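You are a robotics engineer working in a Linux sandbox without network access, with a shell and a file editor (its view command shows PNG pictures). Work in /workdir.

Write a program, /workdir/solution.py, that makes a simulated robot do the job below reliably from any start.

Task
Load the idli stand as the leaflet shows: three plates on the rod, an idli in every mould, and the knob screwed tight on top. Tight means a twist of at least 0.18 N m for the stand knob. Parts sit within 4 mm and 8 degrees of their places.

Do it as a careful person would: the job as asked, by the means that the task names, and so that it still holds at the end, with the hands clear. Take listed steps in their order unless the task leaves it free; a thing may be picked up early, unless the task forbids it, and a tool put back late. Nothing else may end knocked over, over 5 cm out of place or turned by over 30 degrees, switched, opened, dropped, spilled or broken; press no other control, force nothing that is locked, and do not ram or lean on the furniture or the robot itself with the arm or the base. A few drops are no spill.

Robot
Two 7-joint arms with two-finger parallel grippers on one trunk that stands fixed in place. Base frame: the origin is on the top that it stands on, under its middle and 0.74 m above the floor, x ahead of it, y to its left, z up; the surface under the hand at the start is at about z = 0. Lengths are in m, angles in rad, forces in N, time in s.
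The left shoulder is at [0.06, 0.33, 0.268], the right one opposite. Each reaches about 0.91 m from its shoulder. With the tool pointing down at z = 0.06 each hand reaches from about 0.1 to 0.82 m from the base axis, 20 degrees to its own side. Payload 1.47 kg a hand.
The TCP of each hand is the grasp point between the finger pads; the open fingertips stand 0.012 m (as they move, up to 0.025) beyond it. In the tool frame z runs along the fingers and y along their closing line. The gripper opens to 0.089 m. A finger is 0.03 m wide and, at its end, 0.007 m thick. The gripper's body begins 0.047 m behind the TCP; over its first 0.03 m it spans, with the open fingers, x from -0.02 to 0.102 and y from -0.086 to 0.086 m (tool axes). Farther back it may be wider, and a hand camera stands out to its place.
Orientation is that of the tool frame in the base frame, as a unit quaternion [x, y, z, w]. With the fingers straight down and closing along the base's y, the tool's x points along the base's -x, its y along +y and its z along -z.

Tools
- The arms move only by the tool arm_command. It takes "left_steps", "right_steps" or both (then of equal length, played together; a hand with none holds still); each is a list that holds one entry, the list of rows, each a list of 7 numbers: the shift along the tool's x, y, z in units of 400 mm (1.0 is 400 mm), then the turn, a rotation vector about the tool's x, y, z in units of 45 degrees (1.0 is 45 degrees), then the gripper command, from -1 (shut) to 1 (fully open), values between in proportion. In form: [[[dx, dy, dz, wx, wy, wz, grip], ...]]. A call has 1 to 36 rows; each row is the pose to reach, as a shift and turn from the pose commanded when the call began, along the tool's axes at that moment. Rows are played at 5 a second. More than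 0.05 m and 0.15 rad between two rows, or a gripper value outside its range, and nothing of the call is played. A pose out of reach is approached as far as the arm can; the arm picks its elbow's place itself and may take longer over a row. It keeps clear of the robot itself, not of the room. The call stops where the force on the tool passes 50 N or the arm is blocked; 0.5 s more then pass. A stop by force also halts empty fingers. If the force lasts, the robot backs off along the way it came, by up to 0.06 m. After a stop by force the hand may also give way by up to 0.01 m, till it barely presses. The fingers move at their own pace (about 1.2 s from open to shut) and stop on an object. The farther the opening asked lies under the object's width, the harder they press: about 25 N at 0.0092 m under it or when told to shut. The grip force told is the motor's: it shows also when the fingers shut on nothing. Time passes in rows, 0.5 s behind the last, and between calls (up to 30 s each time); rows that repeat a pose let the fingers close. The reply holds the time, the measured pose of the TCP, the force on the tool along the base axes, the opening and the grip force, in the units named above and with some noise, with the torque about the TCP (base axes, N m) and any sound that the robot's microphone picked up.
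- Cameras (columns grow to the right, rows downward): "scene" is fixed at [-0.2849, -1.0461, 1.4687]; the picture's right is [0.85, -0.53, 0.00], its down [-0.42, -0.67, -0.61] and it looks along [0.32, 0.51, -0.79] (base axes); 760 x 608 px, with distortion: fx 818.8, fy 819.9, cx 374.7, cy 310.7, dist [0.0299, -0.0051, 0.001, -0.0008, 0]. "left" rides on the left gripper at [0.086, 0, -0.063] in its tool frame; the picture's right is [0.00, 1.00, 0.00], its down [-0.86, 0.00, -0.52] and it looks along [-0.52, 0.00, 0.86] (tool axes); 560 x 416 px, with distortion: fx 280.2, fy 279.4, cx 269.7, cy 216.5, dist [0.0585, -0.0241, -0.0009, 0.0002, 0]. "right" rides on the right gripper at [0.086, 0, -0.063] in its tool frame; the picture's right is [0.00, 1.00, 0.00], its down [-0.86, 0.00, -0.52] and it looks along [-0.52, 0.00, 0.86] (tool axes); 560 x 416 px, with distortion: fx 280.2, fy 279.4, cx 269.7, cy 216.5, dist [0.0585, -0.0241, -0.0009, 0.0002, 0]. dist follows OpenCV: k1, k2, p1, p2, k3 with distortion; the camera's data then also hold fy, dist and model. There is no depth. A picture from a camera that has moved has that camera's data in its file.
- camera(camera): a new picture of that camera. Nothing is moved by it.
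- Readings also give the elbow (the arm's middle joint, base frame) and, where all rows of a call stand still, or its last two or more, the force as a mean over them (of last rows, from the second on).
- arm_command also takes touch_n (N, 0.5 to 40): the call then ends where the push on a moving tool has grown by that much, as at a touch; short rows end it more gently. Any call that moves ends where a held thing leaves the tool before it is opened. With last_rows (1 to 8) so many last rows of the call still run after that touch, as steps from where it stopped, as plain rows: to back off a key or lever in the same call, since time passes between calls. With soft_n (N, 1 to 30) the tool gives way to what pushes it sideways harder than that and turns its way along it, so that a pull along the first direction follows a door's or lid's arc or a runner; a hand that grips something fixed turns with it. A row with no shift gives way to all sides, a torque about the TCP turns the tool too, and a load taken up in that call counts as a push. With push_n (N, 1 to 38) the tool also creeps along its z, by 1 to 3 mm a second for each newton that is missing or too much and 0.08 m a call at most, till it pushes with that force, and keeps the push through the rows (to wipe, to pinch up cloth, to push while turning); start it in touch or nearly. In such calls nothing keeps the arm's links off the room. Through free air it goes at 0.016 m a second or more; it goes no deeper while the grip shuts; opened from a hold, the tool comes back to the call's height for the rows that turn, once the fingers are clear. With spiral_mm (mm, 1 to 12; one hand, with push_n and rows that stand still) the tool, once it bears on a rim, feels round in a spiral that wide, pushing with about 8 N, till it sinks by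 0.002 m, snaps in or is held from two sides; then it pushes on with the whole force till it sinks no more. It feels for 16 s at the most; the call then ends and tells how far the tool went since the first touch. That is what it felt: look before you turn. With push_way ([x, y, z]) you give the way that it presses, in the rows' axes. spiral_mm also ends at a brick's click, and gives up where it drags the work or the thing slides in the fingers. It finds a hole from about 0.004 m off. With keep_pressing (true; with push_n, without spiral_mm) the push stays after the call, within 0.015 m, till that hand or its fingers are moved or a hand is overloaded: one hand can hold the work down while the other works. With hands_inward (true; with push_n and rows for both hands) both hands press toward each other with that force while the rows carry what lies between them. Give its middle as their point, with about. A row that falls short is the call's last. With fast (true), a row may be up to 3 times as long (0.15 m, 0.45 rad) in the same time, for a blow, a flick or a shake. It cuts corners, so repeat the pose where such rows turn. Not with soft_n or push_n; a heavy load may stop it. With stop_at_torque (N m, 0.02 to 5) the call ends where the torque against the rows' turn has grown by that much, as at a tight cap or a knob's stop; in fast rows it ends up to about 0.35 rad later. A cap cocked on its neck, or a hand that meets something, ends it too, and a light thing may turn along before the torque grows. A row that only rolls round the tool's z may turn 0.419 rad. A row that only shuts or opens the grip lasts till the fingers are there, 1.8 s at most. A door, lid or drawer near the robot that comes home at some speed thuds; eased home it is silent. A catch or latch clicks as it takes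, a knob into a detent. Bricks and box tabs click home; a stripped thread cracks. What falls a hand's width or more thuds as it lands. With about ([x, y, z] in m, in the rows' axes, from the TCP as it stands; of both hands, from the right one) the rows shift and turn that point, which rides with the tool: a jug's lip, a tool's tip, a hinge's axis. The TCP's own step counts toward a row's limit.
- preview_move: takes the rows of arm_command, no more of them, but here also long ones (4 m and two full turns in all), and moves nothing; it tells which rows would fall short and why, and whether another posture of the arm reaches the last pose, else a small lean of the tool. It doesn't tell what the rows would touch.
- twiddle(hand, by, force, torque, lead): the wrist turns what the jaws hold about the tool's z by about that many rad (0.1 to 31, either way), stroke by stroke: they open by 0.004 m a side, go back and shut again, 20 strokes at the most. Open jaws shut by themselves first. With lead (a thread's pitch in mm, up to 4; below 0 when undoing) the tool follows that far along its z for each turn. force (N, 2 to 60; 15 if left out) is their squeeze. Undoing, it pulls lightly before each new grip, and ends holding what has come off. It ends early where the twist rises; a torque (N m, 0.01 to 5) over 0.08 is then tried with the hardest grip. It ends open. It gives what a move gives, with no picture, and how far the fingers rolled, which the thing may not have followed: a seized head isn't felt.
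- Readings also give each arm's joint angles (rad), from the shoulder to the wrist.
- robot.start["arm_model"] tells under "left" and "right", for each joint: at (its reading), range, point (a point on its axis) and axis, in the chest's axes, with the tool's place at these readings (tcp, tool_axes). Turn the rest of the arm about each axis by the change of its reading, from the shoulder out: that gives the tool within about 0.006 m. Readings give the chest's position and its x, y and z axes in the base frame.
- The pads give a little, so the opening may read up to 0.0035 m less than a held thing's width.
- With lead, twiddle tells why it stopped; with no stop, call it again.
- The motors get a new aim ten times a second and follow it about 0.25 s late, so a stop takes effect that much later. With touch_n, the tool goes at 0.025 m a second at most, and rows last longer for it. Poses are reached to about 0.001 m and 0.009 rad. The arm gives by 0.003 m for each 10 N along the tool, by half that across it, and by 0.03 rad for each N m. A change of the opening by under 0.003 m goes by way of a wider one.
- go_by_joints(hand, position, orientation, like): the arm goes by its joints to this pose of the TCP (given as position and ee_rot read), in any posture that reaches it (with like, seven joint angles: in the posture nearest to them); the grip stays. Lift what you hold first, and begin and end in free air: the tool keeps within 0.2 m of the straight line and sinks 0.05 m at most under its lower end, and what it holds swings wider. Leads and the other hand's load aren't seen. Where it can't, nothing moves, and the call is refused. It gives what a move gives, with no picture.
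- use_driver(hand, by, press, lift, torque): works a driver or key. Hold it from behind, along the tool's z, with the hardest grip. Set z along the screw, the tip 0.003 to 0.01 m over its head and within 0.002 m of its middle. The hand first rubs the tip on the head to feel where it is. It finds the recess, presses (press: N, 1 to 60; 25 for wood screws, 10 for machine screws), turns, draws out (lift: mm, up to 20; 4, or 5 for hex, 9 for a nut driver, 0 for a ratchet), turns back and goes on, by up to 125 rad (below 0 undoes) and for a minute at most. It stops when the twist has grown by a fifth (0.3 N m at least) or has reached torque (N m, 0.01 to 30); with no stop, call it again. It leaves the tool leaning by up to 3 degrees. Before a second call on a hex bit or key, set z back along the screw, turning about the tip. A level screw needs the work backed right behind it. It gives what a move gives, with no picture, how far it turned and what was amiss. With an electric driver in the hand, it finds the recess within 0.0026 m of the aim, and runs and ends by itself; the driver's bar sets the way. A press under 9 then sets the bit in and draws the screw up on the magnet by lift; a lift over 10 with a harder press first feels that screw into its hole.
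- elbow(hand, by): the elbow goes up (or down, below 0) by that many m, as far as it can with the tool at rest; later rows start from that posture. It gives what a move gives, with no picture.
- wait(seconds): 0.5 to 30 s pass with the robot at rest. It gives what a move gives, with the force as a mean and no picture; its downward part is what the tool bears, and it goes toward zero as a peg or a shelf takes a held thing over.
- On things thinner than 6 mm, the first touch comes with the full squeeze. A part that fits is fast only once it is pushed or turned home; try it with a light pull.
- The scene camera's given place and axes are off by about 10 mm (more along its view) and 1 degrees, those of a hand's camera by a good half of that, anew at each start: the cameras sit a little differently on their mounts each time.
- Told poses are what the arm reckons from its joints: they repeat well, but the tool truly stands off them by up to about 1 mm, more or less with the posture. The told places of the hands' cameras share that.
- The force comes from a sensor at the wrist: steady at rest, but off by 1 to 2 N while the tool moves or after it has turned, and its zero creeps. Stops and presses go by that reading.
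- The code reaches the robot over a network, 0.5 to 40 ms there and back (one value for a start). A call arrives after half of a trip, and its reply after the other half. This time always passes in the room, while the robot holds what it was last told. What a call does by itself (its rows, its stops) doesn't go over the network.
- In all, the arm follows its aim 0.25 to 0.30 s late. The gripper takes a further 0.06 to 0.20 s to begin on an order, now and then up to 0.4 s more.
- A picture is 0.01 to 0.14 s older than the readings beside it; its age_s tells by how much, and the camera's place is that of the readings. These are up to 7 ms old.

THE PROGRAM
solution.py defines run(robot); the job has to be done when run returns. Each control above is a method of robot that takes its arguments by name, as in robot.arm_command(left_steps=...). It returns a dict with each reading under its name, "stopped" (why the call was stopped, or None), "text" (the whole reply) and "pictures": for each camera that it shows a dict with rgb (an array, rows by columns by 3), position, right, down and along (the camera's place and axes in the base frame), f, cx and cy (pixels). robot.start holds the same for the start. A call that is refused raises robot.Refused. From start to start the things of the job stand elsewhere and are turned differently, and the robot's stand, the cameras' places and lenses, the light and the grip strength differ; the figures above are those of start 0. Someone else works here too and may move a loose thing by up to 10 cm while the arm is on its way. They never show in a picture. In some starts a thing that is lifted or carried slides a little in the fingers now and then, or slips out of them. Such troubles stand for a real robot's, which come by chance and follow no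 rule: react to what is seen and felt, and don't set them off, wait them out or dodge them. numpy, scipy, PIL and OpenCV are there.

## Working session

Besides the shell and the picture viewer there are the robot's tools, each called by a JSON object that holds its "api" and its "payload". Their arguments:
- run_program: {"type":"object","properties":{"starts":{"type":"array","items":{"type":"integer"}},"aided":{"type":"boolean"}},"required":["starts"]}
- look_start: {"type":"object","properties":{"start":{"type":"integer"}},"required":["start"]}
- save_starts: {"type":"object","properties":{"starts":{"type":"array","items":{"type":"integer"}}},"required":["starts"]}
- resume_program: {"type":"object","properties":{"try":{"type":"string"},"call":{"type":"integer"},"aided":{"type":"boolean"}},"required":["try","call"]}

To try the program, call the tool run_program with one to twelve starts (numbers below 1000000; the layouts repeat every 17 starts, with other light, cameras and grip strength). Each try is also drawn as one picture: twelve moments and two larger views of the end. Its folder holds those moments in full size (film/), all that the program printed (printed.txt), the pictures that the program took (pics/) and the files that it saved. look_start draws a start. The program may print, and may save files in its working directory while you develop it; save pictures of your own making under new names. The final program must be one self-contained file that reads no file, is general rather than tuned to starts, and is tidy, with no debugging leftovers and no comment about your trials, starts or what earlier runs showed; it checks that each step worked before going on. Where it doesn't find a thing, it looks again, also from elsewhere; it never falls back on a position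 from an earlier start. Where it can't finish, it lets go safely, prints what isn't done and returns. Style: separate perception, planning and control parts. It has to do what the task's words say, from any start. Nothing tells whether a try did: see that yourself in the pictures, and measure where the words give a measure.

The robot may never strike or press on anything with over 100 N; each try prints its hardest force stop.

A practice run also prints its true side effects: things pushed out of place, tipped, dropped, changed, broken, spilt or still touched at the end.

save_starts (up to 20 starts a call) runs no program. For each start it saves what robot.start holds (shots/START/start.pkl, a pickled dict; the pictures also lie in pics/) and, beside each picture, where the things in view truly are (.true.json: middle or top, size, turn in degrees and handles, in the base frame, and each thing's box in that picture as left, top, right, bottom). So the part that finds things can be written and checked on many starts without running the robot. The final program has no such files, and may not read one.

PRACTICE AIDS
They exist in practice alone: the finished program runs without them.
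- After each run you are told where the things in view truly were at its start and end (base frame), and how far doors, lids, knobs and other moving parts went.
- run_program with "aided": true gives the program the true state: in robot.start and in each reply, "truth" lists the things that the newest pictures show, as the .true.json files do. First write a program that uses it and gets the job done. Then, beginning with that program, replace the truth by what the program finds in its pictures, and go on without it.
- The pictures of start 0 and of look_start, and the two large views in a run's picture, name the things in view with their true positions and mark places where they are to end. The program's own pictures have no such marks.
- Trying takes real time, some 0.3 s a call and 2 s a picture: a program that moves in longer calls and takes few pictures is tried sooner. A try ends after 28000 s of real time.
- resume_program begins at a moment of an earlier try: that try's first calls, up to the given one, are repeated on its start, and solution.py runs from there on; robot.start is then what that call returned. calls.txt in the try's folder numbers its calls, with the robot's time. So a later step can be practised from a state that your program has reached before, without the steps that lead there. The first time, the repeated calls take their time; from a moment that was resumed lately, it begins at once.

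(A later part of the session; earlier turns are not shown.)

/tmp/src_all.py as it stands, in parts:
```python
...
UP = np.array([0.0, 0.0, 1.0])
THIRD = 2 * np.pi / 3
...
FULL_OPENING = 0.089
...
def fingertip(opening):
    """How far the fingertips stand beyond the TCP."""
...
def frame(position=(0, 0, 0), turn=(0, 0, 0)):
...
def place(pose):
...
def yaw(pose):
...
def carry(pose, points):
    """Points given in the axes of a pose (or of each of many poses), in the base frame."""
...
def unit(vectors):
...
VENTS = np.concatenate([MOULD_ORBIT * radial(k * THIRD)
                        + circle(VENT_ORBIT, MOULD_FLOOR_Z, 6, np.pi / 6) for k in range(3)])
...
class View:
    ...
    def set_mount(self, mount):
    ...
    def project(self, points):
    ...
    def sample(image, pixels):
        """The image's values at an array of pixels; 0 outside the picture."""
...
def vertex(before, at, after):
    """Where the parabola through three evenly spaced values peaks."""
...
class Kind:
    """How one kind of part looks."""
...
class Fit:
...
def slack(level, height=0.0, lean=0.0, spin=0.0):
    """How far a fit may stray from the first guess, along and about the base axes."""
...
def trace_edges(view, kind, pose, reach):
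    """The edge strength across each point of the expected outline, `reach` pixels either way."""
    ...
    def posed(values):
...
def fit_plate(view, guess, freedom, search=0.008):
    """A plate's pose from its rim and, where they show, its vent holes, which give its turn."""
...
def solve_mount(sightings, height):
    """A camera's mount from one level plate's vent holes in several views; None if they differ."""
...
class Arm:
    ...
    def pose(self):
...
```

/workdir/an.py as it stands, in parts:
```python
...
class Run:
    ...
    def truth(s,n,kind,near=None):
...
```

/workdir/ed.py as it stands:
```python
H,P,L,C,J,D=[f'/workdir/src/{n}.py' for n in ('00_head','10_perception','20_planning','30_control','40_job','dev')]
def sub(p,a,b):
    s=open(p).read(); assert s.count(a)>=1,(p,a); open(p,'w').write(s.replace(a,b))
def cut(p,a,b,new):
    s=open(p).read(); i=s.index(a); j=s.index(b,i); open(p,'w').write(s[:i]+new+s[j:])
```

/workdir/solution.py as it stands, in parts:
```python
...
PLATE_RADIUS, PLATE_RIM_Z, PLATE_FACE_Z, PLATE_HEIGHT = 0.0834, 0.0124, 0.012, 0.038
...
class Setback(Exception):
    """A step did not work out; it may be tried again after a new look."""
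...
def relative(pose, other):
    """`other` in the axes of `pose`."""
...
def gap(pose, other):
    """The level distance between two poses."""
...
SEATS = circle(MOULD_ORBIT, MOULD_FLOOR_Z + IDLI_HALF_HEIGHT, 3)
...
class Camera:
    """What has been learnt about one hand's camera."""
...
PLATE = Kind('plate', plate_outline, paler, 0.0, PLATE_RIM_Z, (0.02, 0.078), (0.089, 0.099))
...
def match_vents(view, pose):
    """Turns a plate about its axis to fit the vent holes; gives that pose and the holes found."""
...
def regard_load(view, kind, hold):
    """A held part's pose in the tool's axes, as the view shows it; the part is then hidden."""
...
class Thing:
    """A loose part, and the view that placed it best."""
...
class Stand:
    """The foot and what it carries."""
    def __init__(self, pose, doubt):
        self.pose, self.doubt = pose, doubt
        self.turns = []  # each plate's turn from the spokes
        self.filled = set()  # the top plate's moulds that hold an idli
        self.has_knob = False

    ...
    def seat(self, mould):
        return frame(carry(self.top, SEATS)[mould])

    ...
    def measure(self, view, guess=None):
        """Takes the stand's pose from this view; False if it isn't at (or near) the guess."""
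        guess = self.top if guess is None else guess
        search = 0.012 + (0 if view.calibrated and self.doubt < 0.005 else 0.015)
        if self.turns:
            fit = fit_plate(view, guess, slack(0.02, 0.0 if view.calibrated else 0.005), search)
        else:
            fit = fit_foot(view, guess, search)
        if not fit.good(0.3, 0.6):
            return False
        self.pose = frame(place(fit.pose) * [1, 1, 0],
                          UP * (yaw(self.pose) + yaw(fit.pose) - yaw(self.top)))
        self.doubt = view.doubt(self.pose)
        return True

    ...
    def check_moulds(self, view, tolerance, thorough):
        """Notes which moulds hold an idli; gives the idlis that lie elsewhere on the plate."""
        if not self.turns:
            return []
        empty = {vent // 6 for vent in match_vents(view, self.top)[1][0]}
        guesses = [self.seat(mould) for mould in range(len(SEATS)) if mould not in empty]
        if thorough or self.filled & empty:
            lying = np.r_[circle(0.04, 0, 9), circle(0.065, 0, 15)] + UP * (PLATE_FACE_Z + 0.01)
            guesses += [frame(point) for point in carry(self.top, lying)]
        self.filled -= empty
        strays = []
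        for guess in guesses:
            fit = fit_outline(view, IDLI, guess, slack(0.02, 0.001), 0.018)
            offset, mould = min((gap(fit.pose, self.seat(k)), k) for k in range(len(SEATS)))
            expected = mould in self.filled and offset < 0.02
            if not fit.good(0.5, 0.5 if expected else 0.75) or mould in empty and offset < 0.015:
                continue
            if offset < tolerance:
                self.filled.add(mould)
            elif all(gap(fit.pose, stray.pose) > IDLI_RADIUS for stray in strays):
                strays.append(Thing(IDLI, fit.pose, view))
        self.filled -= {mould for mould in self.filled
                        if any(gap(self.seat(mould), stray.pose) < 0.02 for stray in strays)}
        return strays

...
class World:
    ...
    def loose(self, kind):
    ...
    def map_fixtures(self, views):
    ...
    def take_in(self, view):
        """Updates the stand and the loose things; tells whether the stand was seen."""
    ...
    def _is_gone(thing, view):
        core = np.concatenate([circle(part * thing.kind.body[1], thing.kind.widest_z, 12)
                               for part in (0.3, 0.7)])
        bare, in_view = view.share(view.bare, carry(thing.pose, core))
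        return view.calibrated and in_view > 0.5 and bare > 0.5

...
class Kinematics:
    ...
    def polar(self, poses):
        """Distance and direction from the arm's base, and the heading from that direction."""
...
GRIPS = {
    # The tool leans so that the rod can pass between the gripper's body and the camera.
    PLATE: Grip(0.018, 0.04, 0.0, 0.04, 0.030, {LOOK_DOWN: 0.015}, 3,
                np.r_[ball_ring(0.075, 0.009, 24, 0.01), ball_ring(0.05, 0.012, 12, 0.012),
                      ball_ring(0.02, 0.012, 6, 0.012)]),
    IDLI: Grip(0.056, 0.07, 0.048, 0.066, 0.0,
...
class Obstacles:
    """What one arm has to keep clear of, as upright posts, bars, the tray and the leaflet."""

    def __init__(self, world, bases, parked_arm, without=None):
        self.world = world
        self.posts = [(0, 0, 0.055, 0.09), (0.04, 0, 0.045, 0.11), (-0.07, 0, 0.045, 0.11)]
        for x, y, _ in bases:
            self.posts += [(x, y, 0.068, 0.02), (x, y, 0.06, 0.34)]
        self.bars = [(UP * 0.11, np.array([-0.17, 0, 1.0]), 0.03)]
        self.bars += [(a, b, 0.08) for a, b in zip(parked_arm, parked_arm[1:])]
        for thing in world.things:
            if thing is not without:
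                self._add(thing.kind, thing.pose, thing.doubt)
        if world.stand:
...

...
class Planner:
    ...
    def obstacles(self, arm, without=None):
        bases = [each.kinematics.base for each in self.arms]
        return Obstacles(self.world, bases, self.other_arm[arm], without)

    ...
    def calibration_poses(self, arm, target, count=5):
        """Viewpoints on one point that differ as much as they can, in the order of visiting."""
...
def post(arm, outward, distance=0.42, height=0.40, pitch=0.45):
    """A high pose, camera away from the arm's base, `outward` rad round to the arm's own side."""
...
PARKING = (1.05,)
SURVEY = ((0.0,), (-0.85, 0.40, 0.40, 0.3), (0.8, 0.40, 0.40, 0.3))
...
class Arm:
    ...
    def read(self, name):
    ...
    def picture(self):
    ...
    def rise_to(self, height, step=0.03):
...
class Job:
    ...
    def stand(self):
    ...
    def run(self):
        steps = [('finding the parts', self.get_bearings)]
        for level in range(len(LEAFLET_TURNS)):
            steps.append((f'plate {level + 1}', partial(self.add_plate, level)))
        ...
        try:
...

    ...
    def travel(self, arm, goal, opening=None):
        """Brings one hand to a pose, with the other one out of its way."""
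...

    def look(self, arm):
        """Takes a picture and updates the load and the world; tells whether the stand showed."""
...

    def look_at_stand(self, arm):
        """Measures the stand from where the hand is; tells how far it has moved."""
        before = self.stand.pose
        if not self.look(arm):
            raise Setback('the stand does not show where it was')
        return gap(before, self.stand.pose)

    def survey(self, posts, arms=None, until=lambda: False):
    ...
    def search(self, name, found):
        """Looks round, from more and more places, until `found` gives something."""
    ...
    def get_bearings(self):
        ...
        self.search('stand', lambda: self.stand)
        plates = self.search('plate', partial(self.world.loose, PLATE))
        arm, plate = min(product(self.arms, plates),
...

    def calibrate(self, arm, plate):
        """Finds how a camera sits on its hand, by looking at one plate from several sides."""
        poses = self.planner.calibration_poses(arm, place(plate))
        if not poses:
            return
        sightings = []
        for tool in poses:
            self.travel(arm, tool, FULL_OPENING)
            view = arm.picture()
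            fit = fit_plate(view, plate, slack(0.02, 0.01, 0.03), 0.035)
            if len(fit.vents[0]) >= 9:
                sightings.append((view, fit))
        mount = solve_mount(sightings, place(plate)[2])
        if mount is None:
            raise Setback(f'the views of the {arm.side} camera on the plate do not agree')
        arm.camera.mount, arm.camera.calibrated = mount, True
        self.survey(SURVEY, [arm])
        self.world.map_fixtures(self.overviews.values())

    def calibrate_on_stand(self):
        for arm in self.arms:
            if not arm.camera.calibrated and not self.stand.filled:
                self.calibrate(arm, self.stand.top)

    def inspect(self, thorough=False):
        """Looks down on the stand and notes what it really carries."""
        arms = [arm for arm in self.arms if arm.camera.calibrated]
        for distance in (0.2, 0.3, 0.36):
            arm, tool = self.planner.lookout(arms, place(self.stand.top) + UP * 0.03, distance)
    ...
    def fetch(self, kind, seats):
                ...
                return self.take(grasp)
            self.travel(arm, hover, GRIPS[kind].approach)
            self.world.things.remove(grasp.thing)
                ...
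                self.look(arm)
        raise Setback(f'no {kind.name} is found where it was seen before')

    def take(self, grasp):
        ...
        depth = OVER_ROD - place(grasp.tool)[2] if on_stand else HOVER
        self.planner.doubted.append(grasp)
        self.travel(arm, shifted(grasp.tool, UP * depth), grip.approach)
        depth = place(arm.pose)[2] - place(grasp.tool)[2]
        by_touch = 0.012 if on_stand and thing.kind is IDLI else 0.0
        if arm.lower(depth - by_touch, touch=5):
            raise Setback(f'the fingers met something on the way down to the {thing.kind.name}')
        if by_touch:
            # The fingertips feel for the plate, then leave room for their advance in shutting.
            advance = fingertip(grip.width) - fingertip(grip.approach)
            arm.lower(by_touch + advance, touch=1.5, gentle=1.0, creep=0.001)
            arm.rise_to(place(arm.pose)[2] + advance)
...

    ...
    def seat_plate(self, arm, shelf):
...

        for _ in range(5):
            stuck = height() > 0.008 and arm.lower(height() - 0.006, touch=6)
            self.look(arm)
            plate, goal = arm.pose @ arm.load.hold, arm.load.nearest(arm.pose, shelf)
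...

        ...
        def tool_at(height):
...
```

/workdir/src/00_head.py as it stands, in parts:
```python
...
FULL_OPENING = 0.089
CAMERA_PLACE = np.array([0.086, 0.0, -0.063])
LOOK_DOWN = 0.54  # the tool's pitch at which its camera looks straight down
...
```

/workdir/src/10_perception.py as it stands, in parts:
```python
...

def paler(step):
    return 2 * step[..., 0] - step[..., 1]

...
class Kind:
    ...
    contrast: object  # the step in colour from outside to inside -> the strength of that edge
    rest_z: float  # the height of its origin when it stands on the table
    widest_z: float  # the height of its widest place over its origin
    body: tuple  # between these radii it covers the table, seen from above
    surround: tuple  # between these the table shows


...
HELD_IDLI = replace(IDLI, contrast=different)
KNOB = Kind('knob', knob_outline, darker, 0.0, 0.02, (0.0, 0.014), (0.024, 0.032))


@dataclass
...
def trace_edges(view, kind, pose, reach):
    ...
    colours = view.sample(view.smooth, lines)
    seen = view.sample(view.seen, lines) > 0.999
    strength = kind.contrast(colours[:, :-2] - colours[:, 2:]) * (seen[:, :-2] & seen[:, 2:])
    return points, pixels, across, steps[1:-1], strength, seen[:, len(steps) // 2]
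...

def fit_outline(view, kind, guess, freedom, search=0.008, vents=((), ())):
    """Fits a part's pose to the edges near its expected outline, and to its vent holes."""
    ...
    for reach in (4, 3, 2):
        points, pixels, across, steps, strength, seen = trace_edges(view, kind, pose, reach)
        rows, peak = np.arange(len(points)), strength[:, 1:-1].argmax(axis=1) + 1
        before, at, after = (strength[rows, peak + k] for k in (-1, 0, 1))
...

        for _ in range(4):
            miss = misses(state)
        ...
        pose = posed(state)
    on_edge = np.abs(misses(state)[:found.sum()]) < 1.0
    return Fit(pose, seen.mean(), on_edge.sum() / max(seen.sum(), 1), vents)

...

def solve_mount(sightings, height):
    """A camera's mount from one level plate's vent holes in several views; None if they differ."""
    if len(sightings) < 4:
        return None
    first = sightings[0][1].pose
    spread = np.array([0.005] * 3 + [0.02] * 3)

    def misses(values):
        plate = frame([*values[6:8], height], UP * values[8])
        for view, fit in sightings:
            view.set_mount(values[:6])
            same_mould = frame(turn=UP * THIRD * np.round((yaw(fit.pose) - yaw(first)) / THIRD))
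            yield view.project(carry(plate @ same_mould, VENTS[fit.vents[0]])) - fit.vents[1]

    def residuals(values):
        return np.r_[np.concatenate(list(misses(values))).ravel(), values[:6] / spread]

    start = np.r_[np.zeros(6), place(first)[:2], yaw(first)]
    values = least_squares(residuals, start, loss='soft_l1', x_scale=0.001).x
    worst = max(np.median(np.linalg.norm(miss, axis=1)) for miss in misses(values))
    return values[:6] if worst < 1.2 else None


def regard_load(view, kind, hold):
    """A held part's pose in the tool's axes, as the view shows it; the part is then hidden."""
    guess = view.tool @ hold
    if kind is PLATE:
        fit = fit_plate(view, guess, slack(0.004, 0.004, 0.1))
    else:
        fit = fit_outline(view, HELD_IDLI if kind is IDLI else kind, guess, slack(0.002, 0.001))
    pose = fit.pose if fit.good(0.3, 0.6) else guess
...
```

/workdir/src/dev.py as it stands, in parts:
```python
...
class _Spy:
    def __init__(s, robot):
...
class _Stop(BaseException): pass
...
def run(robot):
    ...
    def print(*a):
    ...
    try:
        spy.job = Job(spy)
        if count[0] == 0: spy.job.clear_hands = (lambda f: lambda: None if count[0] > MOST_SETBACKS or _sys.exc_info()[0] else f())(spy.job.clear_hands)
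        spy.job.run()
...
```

View /workdir/v/a.png

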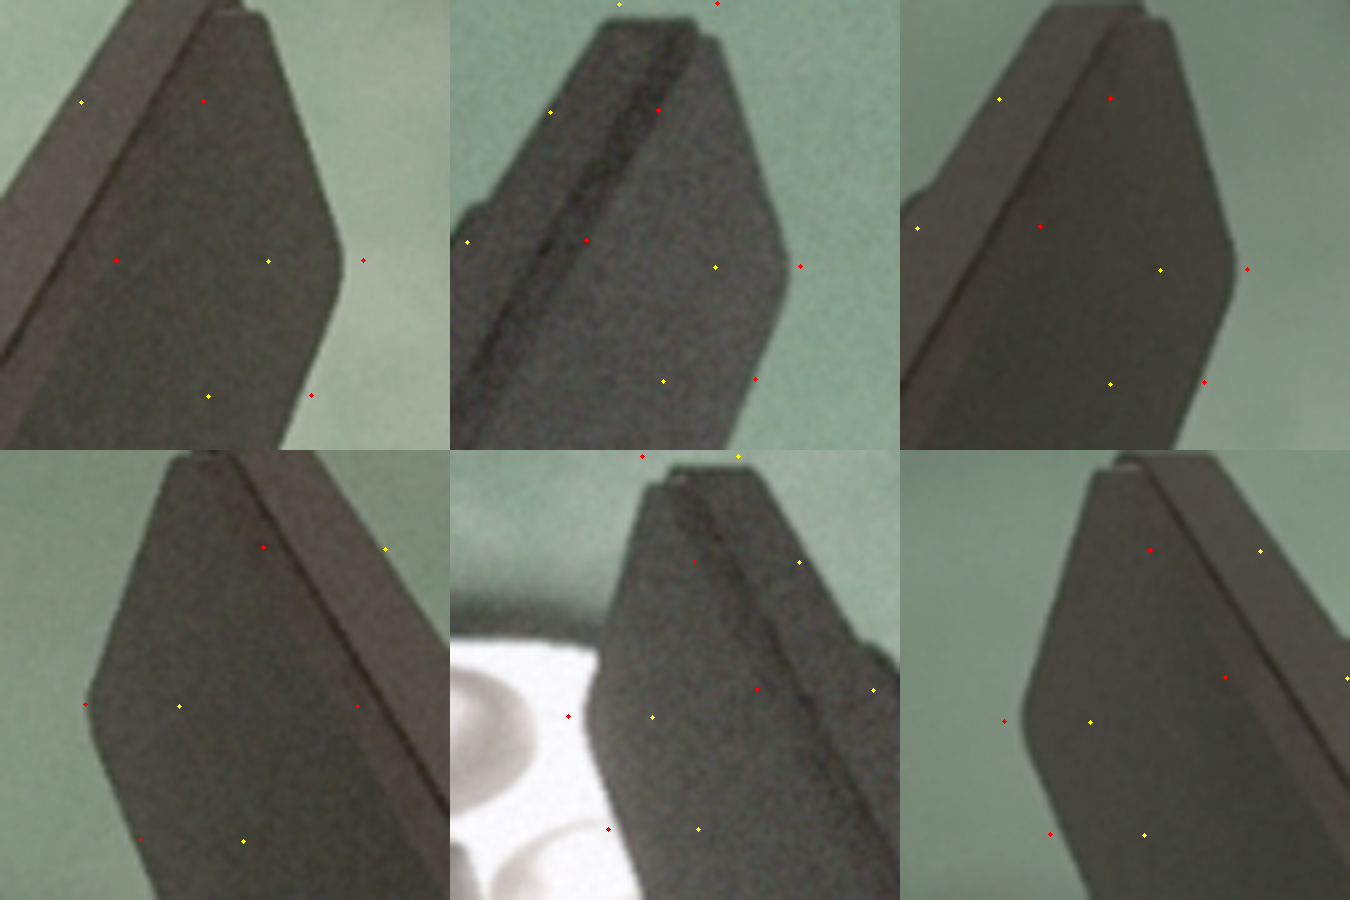

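```bash
cd /workdir && cat > /tmp/e.py <<'EOF'
from ed import *
sub(P,'''def paler(step):''','''def finger_outline(eye):
    """Three straight edges of each of the fully open fingers, in the tool's axes."""
    points, normals = [], []
    for side, edge in product((-1, 1), FINGER_EDGES):
        ends = (edge + [0, FULL_OPENING / 2, fingertip(FULL_OPENING)]) * [1, side, 1]
        points.append(np.linspace(*ends, 8))
        normals.append(side * unit(np.cross(points[-1] - eye, ends[1] - ends[0])))
    return np.concatenate(points), np.concatenate(normals)


def paler(step):''')
sub(H,'''CAMERA_PLACE =''','''FINGER_EDGES = np.array([  # from the middle of a pad's end
    [(0.015, 0.007, -0.015), (0.015, 0.007, -0.003)],
    [(0.011, 0.0, -0.001), (-0.010, 0.0, -0.001)],
    [(-0.014, 0.0, -0.005), (-0.014, 0.0, -0.018)]])
CAMERA_PLACE =''')
sub(P,'''    rest_z: float  # the height of its origin when it stands on the table
    widest_z: float  # the height of its widest place over its origin
    body: tuple  # between these radii it covers the table, seen from above
    surround: tuple  # between these the table shows
''','''    rest_z: float = 0.0  # the height of its origin when it stands on the table
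    widest_z: float = 0.0  # the height of its widest place over its origin
    body: tuple = ()  # between these radii it covers the table, seen from above
    surround: tuple = ()  # between these the table shows
''')
sub(P,'''(0.0, 0.014), (0.024, 0.032))
''','''(0.0, 0.014), (0.024, 0.032))
FINGERS = Kind('fingers', finger_outline, darker)
''')
sub(P,'''def fit_outline(''','''def find_edges(view, kind, pose, reach):
    """Finds the edges near an expected outline.

    Gives which of its points are in view, and a function that tells by how many pixels the
    outline at some pose misses each of these edges.
    """
    points, pixels, across, steps, strength, seen = trace_edges(view, kind, pose, reach)
    rows, peak = np.arange(len(points)), strength[:, 1:-1].argmax(axis=1) + 1
    before, at, after = (strength[rows, peak + k] for k in (-1, 0, 1))
    found = seen & (at > 3) & (at >= before) & (at >= after)
    edges = pixels + across * (steps[peak] + 0.5 * vertex(before, at, after))[:, None]
    return seen, lambda trial: ((view.project(carry(trial, points)) - edges) * across).sum(1)[found]


def fit_outline(''')
cut(P,'''        points, pixels, across, steps, strength, seen = trace_edges(view, kind, pose, reach)
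        rows''','''        for _ in range(4):''','''        seen, off_edge = find_edges(view, kind, pose, reach)

        def misses(values):
            trial = posed(values)
            return np.r_[off_edge(trial), 2 * (view.project(carry(trial, holes)) - spots).ravel()]

''')
sub(P,'''    on_edge = np.abs(misses(state)[:found.sum()]) < 1.0
''','''    on_edge = np.abs(off_edge(pose)) < 1.0
''')
cut(P,'def solve_mount','def regard_load','''def solve_mount(sightings, height):
    """A camera's mount, from its own fingers and one level plate in several views.

    None if the views don't agree.
    """
    if len(sightings) < 4:
        return None
    first = sightings[0][1].pose
    spread = np.array([0.005] * 3 + [0.02] * 3)

    def misses(values):
        plate = frame([*values[6:8], height], UP * values[8])
        for view, fit in sightings:
            view.set_mount(values[:6])
            same_mould = frame(turn=UP * THIRD * np.round((yaw(fit.pose) - yaw(first)) / THIRD))
            yield view.project(carry(plate @ same_mould, VENTS[fit.vents[0]])) - fit.vents[1]

    def residuals(values):
        return np.concatenate([*(miss.ravel() for miss in misses(values)), values[:6] / spread,
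                               *(2 * off_edge(view.tool) for view, off_edge in fingers)])

    values, fingers = np.r_[np.zeros(6), place(first)[:2], yaw(first)], []
    for reach in (7, 3, 2):
        values = least_squares(residuals, values, loss='soft_l1', x_scale=0.001).x
        worst = max(np.median(np.linalg.norm(miss, axis=1)) for miss in misses(values))
        fingers = [(view, find_edges(view, FINGERS, view.tool, reach)[1]) for view, _ in sightings]
    return values[:6] if worst < 2.0 else None


''')
EOF
PYTHONPATH=. python3 /tmp/e.py; cat > t6.py <<'EOF'
from an import *
def groups(name):
  R=Run(name); gs=[]
  for n in R.cams:
    if R.calls[n]['stack'][-2] in('calibrate','sight_plate'):
        if gs and n-gs[-1][-1]<5: gs[-1].append(n)
        else: gs.append([n])
  for g in gs:
    S=[]
    for n in g:
        v=R.view(n); c=R.truth(n,'plate',place(v.pose)+v.pose[:3,2]*0.25)
        plate=frame(np.array(c['centre'])-UP*.019); f=fit_plate(v,plate,slack(.02,.01,.03),.035)
        if len(f.vents[0])>=9: S.append((v,f))
    if len(S)>3: yield f'{name[-3:]} {g[0]}{R.side(n)[0]}',S,plate
if __name__=='__main__':
  for name in sys.argv[1:]:
    for tag,S,plate in groups(name):
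        E=FINGER_EDGES.copy(); FINGER_EDGES[:]=E+[0,1,0]; m0=solve_mount(S,plate[2,3]); FINGER_EDGES[:]=E
        def res(m):
            o=[]
            for v,_ in S:
                v.set_mount(m); r=find_edges(v,FINGERS,v.tool,7)[1](v.tool)
                if len(r)==48: o.append(r.reshape(6,8))
            return np.median(o,axis=(0,2)) if o else None
        def spread(m):
            p=[]
            for v,f in S: v.set_mount(m); p.append(place(fit_plate(v,plate,slack(.02,.01,.03),.02).pose)-place(plate))
            return np.r_[np.mean(p,0),np.std(p,0)]*1e3
        m=solve_mount(S,plate[2,3]); print(tag,m0*1e3,res(m0),spread(m0)); print('      ',*(() if m is None else (m*1e3,res(m),spread(m))))
EOF
python3 t6.py 014_start105 014_start108
```

```text
105 20l [-0.47 -2.6   8.17  1.79 -3.16  1.99] None [0.68 1.1  0.63 0.27 0.28 0.31]
       [-0.47 -2.6   8.17  1.79 -3.16  1.99] None [0.68 1.1  0.63 0.27 0.28 0.31]
105 47l [-0.83 -3.43  8.47 -1.32 -1.29 -0.93] None [0.63 1.04 0.51 0.21 0.21 0.22]
       [-0.83 -3.43  8.47 -1.32 -1.29 -0.93] None [0.63 1.04 0.51 0.21 0.21 0.22]
105 74l [-1.33 -3.18  8.42 -0.79  0.25  1.68] None [0.69 1.06 0.48 0.12 0.29 0.18]
       [-1.33 -3.18  8.42 -0.79  0.25  1.68] None [0.69 1.06 0.48 0.12 0.29 0.18]
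105 101l [-2.27 -2.52  8.42  2.35  4.98 -3.49] None [0.76 1.11 0.52 0.17 0.23 0.2 ]
       [-2.27 -2.52  8.42  2.35  4.98 -3.49] None [0.76 1.11 0.52 0.17 0.23 0.2 ]
105 142r [-1.68  6.21  5.86 -5.39 -4.51  4.53] None [0.21 1.07 0.59 0.33 0.18 0.33]
       [-1.83  6.34  5.88 -4.69 -5.68 18.53] None [0.21 1.08 0.58 0.33 0.19 0.32]
108 20l [  3.58  -2.01  -2.64 -11.37   2.34   6.27] None [ 0.18 -0.72  0.39  0.19  0.28  0.25]
       [  3.58  -2.01  -2.64 -11.37   2.34   6.27] None [ 0.18 -0.72  0.39  0.19  0.28  0.25]
108 47l [  2.36  -1.9   -2.81 -11.18   8.93  -0.2 ] None [ 0.11 -0.23  0.62  0.23  0.28  0.29]
       [  2.36  -1.9   -2.81 -11.18   8.93  -0.2 ] None [ 0.11 -0.23  0.62  0.23  0.28  0.29]
108 111r [-1.6   2.48  0.09 -3.43  4.47  2.89] None [ 0.78 -0.49  0.47  0.2   0.21  0.16]
       [-1.6   2.48  0.09 -3.43  4.47  2.89] None [ 0.78 -0.49  0.47  0.2   0.21  0.16]
```

```bash
cd /workdir && cat > /tmp/e.py <<'EOF'
from ed import *
sub(P,'''    seen = view.sample(view.seen, lines) > 0.999
    strength''','''    seen = (view.sample(view.seen, lines) > 0.999) | (kind is FINGERS)
    strength''')
EOF
PYTHONPATH=. python3 /tmp/e.py; sed -i 's/if len(r)==48: o.append(r.reshape(6,8))/o+=[r.reshape(6,8)] if len(r)==48 else []/' t6.py; python3 t6.py 014_start105 014_start108
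```

```text
105 20l [-0.47 -2.6   8.17  1.79 -3.16  1.99] [-0.85 -0.08 -1.23 -1.56  1.01 -1.14] [0.68 1.1  0.63 0.27 0.28 0.31]
       [-0.97 -2.39  8.5   2.78 -0.81 -0.31] [-0.7   0.18 -1.22 -0.38  0.01 -1.84] [0.68 1.08 0.34 0.24 0.21 0.33]
105 47l [-0.83 -3.43  8.47 -1.32 -1.29 -0.93] [-1.45 -0.68 -0.99 -2.38  0.04 -0.59] [0.63 1.04 0.51 0.21 0.21 0.22]
       [-1.02 -2.32  8.51  3.4  -0.53 -0.39] [-0.38 -0.02 -1.53 -0.49 -0.05 -1.71] [0.68 1.08 0.54 0.33 0.25 0.21]
105 74l [-1.33 -3.18  8.42 -0.79  0.25  1.68] [-2.93  0.74  0.56 -0.55 -1.14 -2.29] [0.69 1.06 0.48 0.12 0.29 0.18]
       [-0.78 -2.24  8.46  3.13 -1.88  0.37] [-0.41  0.16 -1.35 -0.39 -0.21 -1.91] [0.69 1.12 0.49 0.19 0.35 0.17]
105 101l [-2.27 -2.52  8.42  2.35  4.98 -3.49] [-2.47  1.58  0.15  0.4  -1.57 -2.67] [0.76 1.11 0.52 0.17 0.23 0.2 ]
       [-0.87 -2.27  8.48  3.32 -1.24  0.08] [-0.74 -0.03 -1.29 -0.39  0.   -1.69] [0.74 1.18 0.49 0.13 0.33 0.2 ]
105 142r [-1.68  6.21  5.86 -5.39 -4.51  4.53] [-1.64 -0.71 -1.42 -3.12  0.18  0.3 ] [0.21 1.07 0.59 0.33 0.18 0.33]
       [-1.76  7.56  5.93  0.29 -4.7   7.54] [-0.63  0.21 -1.33 -0.19 -0.34 -1.75] [0.13 1.04 0.66 0.46 0.24 0.3 ]
108 20l [  3.58  -2.01  -2.64 -11.37   2.34   6.27] [-0.43 -1.52 -1.49 -3.    0.93  0.78] [ 0.18 -0.72  0.39  0.19  0.28  0.25]
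       [ 2.55 -0.88 -2.66 -6.96  6.46  4.81] [-0.43  0.06 -1.09 -0.49 -0.15 -1.12] [ 0.07 -0.67  0.42  0.32  0.32  0.1 ]
108 47l [  2.36  -1.9   -2.81 -11.18   8.93  -0.2 ] [-0.96 -0.31 -1.18 -2.34  0.22  0.38] [ 0.11 -0.23  0.62  0.23  0.28  0.29]
       [ 2.58 -0.84 -2.63 -6.89  7.43  5.42] [-0.38  0.01 -1.08 -0.38 -0.01 -1.19] [ 0.06 -0.19  0.54  0.3   0.29  0.27]
108 111r [-1.6   2.48  0.09 -3.43  4.47  2.89] [-2.26 -0.5  -0.52 -3.43  0.34  0.54] [ 0.78 -0.49  0.47  0.2   0.21  0.16]
       [-1.95  4.24  0.43  3.92  5.8   3.68] [-0.48  0.05 -1.41 -0.36 -0.03 -1.45] [ 0.85 -0.42  0.32  0.35  0.24  0.11]
```

```bash
cd /workdir && cat > /tmp/e.py <<'EOF'
from ed import *
sub(H,'(0.015, 0.007, -0.015), (0.015, 0.007, -0.003)','(0.015, 0.0077, -0.015), (0.015, 0.0077, -0.003)')
sub(H,'(-0.014, 0.0, -0.005), (-0.014, 0.0, -0.018)','(-0.015, 0.0, -0.005), (-0.015, 0.0, -0.018)')
EOF
PYTHONPATH=. python3 /tmp/e.py; python3 t6.py 014_start105 014_start108 | cut -c1-150
```

```text
105 20l [-0.47 -2.6   8.17  1.79 -3.16  1.99] [0.93 0.26 0.02 0.54 0.91 0.03] [0.68 1.1  0.63 0.27 0.28 0.31]
       [-1.1  -3.15  8.36 -0.37 -0.08 -1.31] [ 0.18  0.11  0.44  0.24 -0.23  0.34] [0.66 1.03 0.42 0.24 0.22 0.32]
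105 47l [-0.83 -3.43  8.47 -1.32 -1.29 -0.93] [ 0.43 -0.6   0.33 -0.29  0.05  0.66] [0.63 1.04 0.51 0.21 0.21 0.22]
       [-1.11 -3.16  8.34 -0.08  0.02 -1.34] [ 0.4  -0.06  0.42  0.21  0.02  0.29] [0.65 1.04 0.64 0.28 0.27 0.2 ]
105 74l [-1.33 -3.18  8.42 -0.79  0.25  1.68] [-0.9   0.68  1.62  1.47 -1.08 -0.93] [0.69 1.06 0.48 0.12 0.29 0.18]
       [-0.87 -3.07  8.32 -0.27 -1.4  -0.29] [ 0.32  0.21  0.5   0.21 -0.04  0.28] [0.67 1.07 0.57 0.13 0.36 0.18]
105 101l [-2.27 -2.52  8.42  2.35  4.98 -3.49] [-0.54  1.58  1.45  2.39 -1.57 -1.41] [0.76 1.11 0.52 0.17 0.23 0.2 ]
       [-0.97 -3.02  8.33  0.2  -0.7  -0.97] [ 0.19  0.01  0.46  0.08 -0.04  0.38] [0.71 1.13 0.58 0.14 0.32 0.19]
105 142r [-1.68  6.21  5.86 -5.39 -4.51  4.53] [ 0.29 -0.71 -0.21 -1.19  0.18  1.78] [0.21 1.07 0.59 0.33 0.18 0.33]
       [-1.72  6.81  5.79 -2.75 -4.94  8.24] [ 0.08 -0.08  0.39  0.33  0.    0.22] [0.17 1.06 0.71 0.41 0.23 0.3 ]
108 20l [  3.58  -2.01  -2.64 -11.37   2.34   6.27] [ 1.3  -1.52 -0.42 -1.25  0.93  1.77] [ 0.18 -0.72  0.39  0.19  0.28  0.25]
       [  2.49  -1.69  -2.84 -10.04   6.78   4.33] [ 0.41 -0.12  0.56  0.14  0.08  0.59] [ 0.02 -0.7   0.54  0.28  0.34  0.09]
108 47l [  2.36  -1.9   -2.81 -11.18   8.93  -0.2 ] [ 0.85 -0.31 -0.15 -0.49  0.22  1.43] [ 0.11 -0.23  0.62  0.23  0.28  0.29]
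       [  2.52  -1.74  -2.83 -10.47   7.77   4.79] [ 0.28  0.03  0.64  0.21 -0.    0.53] [ 0.05 -0.23  0.63  0.25  0.3   0.3 ]
108 111r [-1.6   2.48  0.09 -3.43  4.47  2.89] [-0.44 -0.5   0.53 -1.63  0.34  1.83] [ 0.78 -0.49  0.47  0.2   0.21  0.16]
       [-1.93  3.44  0.22  0.78  5.64  3.97] [ 0.19  0.06  0.47  0.24 -0.01  0.46] [ 0.83 -0.46  0.43  0.3   0.25  0.12]
```

```bash
cd /workdir && cat > /tmp/e.py <<'EOF'
from ed import *
sub(H,'(0.015, 0.0077, -0.015), (0.015, 0.0077, -0.003)','(0.015, 0.0076, -0.015), (0.015, 0.0076, -0.003)')
sub(H,'(-0.015, 0.0, -0.005), (-0.015, 0.0, -0.018)','(-0.0147, 0.0, -0.005), (-0.0147, 0.0, -0.018)')
sub(P,'if len(sightings) < 4:','if len(sightings) < 3:')
sub(P,'''        self.filled = set()  # the top plate's moulds that hold an idli
''','''        self.sag = np.eye(4)  # how the top plate leans on the rod
        self.filled = set()  # the top plate's moulds that hold an idli
''')
sub(P,"return frame(carry(self.top, SEATS)[mould])","return frame(carry(self.top @ self.sag, SEATS)[mould])")
sub(P,"slack(0.02, 0.0 if view.calibrated else 0.005), search)","slack(0.02, view.doubt(guess), 0.02), search)")
sub(P,'''        self.pose = frame(place(fit.pose) * [1, 1, 0],
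                          UP * (yaw(self.pose) + yaw(fit.pose) - yaw(self.top)))
        self.doubt = view.doubt(self.pose)
''','''        self.pose = frame(carry(fit.pose, [UP * PLATE_HEIGHT / 2])[0] * [1, 1, 0],
                          UP * (yaw(self.pose) + yaw(fit.pose) - yaw(self.top)))
        self.sag, self.doubt = relative(self.top, fit.pose), view.doubt(self.pose)
''')
sub(P,"match_vents(view, self.top)[1][0]","match_vents(view, self.top @ self.sag)[1][0]")
sub(P,"return view.calibrated and in_view > 0.5 and bare > 0.5","return view.doubt(thing.pose) < thing.kind.body[1] / 2 and in_view > 0.5 and bare > 0.5")
sub(L,'''    def __init__(self, world, bases, parked_arm, without=None):''','''    def __init__(self, world, base, parked_arm, without=None):''')
sub(L,'''        self.posts = [(0, 0, 0.055, 0.09), (0.04, 0, 0.045, 0.11), (-0.07, 0, 0.045, 0.11)]
        for x, y, _ in bases:
            self.posts += [(x, y, 0.068, 0.02), (x, y, 0.06, 0.34)]
''','''        self.posts = [(0, 0, 0.055, 0.09), (0.04, 0, 0.045, 0.11), (-0.07, 0, 0.045, 0.11),
                      (*base[:2], 0.068, 0.02), (*base[:2], 0.06, 0.34),
                      (*parked_arm[0][:2], 0.125, 0.34)]
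''')
sub(L,'''        bases = [each.kinematics.base for each in self.arms]
        return Obstacles(self.world, bases, self.other_arm[arm], without)''','''        return Obstacles(self.world, arm.kinematics.base, self.other_arm[arm], without)''')
sub(J,'''        steps = [('finding the parts', self.get_bearings)]
''','''        steps = [('finding the parts', self.get_bearings),
                 ('calibrating a camera', self.calibrate_on_table)]
''')
cut(J,'''        plates = self.search('plate', partial''','''    def calibrate_on_stand''','''
    def calibrate(self, arm, plate):
        """Finds how a camera sits on its hand, by looking at one plate from several sides."""
        sightings = []
        for tool in self.planner.calibration_poses(arm, place(plate)):
            self.travel(arm, tool, FULL_OPENING)
            self.look(arm)
            fit = fit_plate(self.view, plate, slack(0.02, 0.01, 0.03), 0.035)
            if len(fit.vents[0]) >= 9:
                sightings.append((self.view, fit))
        mount = solve_mount(sightings, place(plate)[2])
        if mount is not None:
            arm.camera.mount, arm.camera.calibrated = mount, True
            self.survey(SURVEY, [arm])
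            self.world.map_fixtures(self.overviews.values())

    def calibrate_on_table(self):
        for choice in (0, 0, 1, 2):
            plates = self.search('plate', partial(self.world.loose, PLATE))
            pairs = sorted(product(self.arms, plates),
                           key=lambda pair: abs(pair[0].kinematics.polar(pair[1].pose)[0] - 0.42))
            arm, plate = pairs[choice % len(pairs)]
            self.calibrate(arm, plate.pose)
            if arm.camera.calibrated:
                return
        raise Setback('the views on the plates do not agree')

''')
cut(J,'''            self.travel(arm, hover, GRIPS[kind].approach)''','''        raise Setback(f'no {kind.name} is found where''','''            self.planner.doubted.append(grasp)
            self.travel(arm, hover, GRIPS[kind].approach)
            self.world.things.remove(grasp.thing)
            self.look(arm)
            if any(gap(thing.pose, hover) < 0.04 for thing in self.world.loose(kind)):
                self.planner.doubted.pop()
            else:
                arm.rise_to(0.26)
                self.look(arm)
''')
sub(J,'''        self.look(arm)
        if gap(arm.pose, tool_at(0.02)) > 0.008:
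            raise Setback('the mould is no longer under the idli')
''','''        self.look_at_load(arm)
''')
cut(J,'''    def look(self, arm):''','''    def look_at_stand''','''    def look_at_load(self, arm):
        self.view = arm.picture()
        if arm.load:
            arm.load.hold = regard_load(self.view, arm.load.kind, arm.load.hold)

    def look(self, arm):
        """Takes a picture and updates the load and the world; tells whether the stand showed."""
        self.look_at_load(arm)
        return self.world.take_in(self.view)

''')
sub(J,'''        self.look(arm)
        for _ in range(3):
            self.travel(arm, self.planner.peek''','''        self.look_at_load(arm)
        for _ in range(3):
            self.travel(arm, self.planner.peek''')
sub(J,'''        self.look(arm)
        self.feel_for_rod''','''        self.look_at_load(arm)
        self.feel_for_rod''')
sub(J,'''touch=6)
            self.look(arm)''','''touch=6)
            self.look_at_load(arm)''')
sub(D,'''        spy.job = Job(spy)
''','''        if 'RESUME' in globals():
            import base64; model, st = _pk.loads(base64.b64decode(RESUME)); spy.start = dict(robot.start, arm_model=model); spy.start['chest position'] = [0, 0, .2682]
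            for h in st['readings']: spy.start.update({k: v for k, v in st['readings'][h].items() if k not in spy.start})
        spy.job = j = Job(spy)
        if 'RESUME' in globals():
            w = j.world; w.tray, w.leaflet, w.far_edge = st['tray'], st['leaflet'], st['far']
            p, t, f, k, d = st['stand']; w.stand = Stand(p, d); w.stand.turns, w.stand.filled, w.stand.has_knob = t, f, k
            class FV:
                tool = None
                def doubt(s, p): return .002
            w.things = [Thing(globals()[k.upper()], p, FV()) for k, p, d in st['things']]
            for a in j.arms:
                a.camera = Camera(**st['cams'][a.side]); a.parked = gap(a.pose, post(a, *PARKING)) < .02
                if not a.parked: j.active = a
            j.get_bearings = lambda: j.look(j.active); j.calibrate_on_table = lambda: None
''')
EOF
PYTHONPATH=. python3 /tmp/e.py; cat > build.py <<'EOF'
"""build.py [dev] [resume=RUN:CALL] [extra.py]"""
import glob,sys,pickle,base64
s=''.join(open(f).read() for f in sorted(glob.glob('/workdir/src/[0-9]*.py')))
if 'dev' in sys.argv: s+=open('/workdir/src/dev.py').read()
for a in sys.argv[1:]:
    if a.endswith('.py'): s+=open(a).read()
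    if a.startswith('resume='):
        r,n=a[7:].split(':'); ev=[e for e in pickle.load(open(f'/workdir/runs/{r}/events.pkl','rb')) if e['fn']!='print']
        s+='RESUME=%r\n'%base64.b64encode(pickle.dumps((pickle.load(open('/workdir/shots/0/start.pkl','rb'))['arm_model'],ev[int(n)]['state'])))
compile(s,'solution.py','exec'); open('/workdir/solution.py','w').write(s); print(len(s.split('\n')),'lines')
EOF
python3 build.py dev resume=014_start105:431
```

```text
1918 lines
```

{"api": "resume_program", "payload": {"try": "014_start105", "call": 431, "aided": true}}

```text
start 105: the program ran to its end; ended at 968 s after 138 calls; force stops 0; side effects: none; picture: runs/015_start105/film.png
truly, at the start (base frame, m): idli stand foot middle [0.336, 0.055, 0.072], turned 29.0 degrees; idli plate middle [0.281, 0.284, 0.019], turned -83.0 degrees; frozen idli middle [0.161, 0.142, 0.013], turned -171.0 degrees; frozen idli middle [0.382, -0.394, 0.013], turned 119.0 degrees; frozen idli middle [0.269, -0.249, 0.017], turned -30.0 degrees; idli plate middle [0.526, 0.289, 0.019], turned -38.0 degrees; frozen idli middle [0.273, -0.096, 0.017], turned -137.0 degrees; frozen idli middle [0.421, -0.231, 0.017], turned 45.0 degrees; frozen idli middle [0.518, -0.353, 0.013], turned -43.0 degrees; idli plate middle [0.308, 0.568, 0.019], turned -35.0 degrees; frozen idli middle [0.435, -0.09, 0.017], turned 15.0 degrees; frozen idli middle [0.518, -0.212, 0.014], turned -89.0 degrees; frozen idli middle [0.263, -0.397, 0.013], turned 176.0 degrees; stand knob middle [0.512, 0.047, 0.015], turned -7.0 degrees; steel tray middle [0.37, -0.184, 0.005], turned -89.0 degrees; idli stand leaflet middle [0.662, -0.05, 0.133], turned -90.0 degrees
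truly, at the end (base frame, m): idli stand foot middle [0.336, 0.059, 0.072], turned 0.0 degrees; idli plate middle [0.336, 0.058, 0.077], turned -61.0 degrees; idli plate middle [0.336, 0.059, 0.039], turned -121.0 degrees; frozen idli middle [0.377, 0.033, 0.074], turned -106.0 degrees; frozen idli middle [0.377, 0.083, 0.036], turned 15.0 degrees; frozen idli middle [0.295, 0.036, 0.074], turned -13.0 degrees; idli plate middle [0.336, 0.059, 0.115], turned -121.0 degrees; frozen idli middle [0.336, 0.012, 0.112], turned 14.0 degrees; frozen idli middle [0.295, 0.083, 0.112], turned -88.0 degrees; frozen idli middle [0.378, 0.081, 0.112], turned -141.0 degrees; stand knob middle [0.336, 0.059, 0.149], turned -65.0 degrees
134 The knob has taken 0.32 N m.
136 The stand is loaded and its knob is tight.
```

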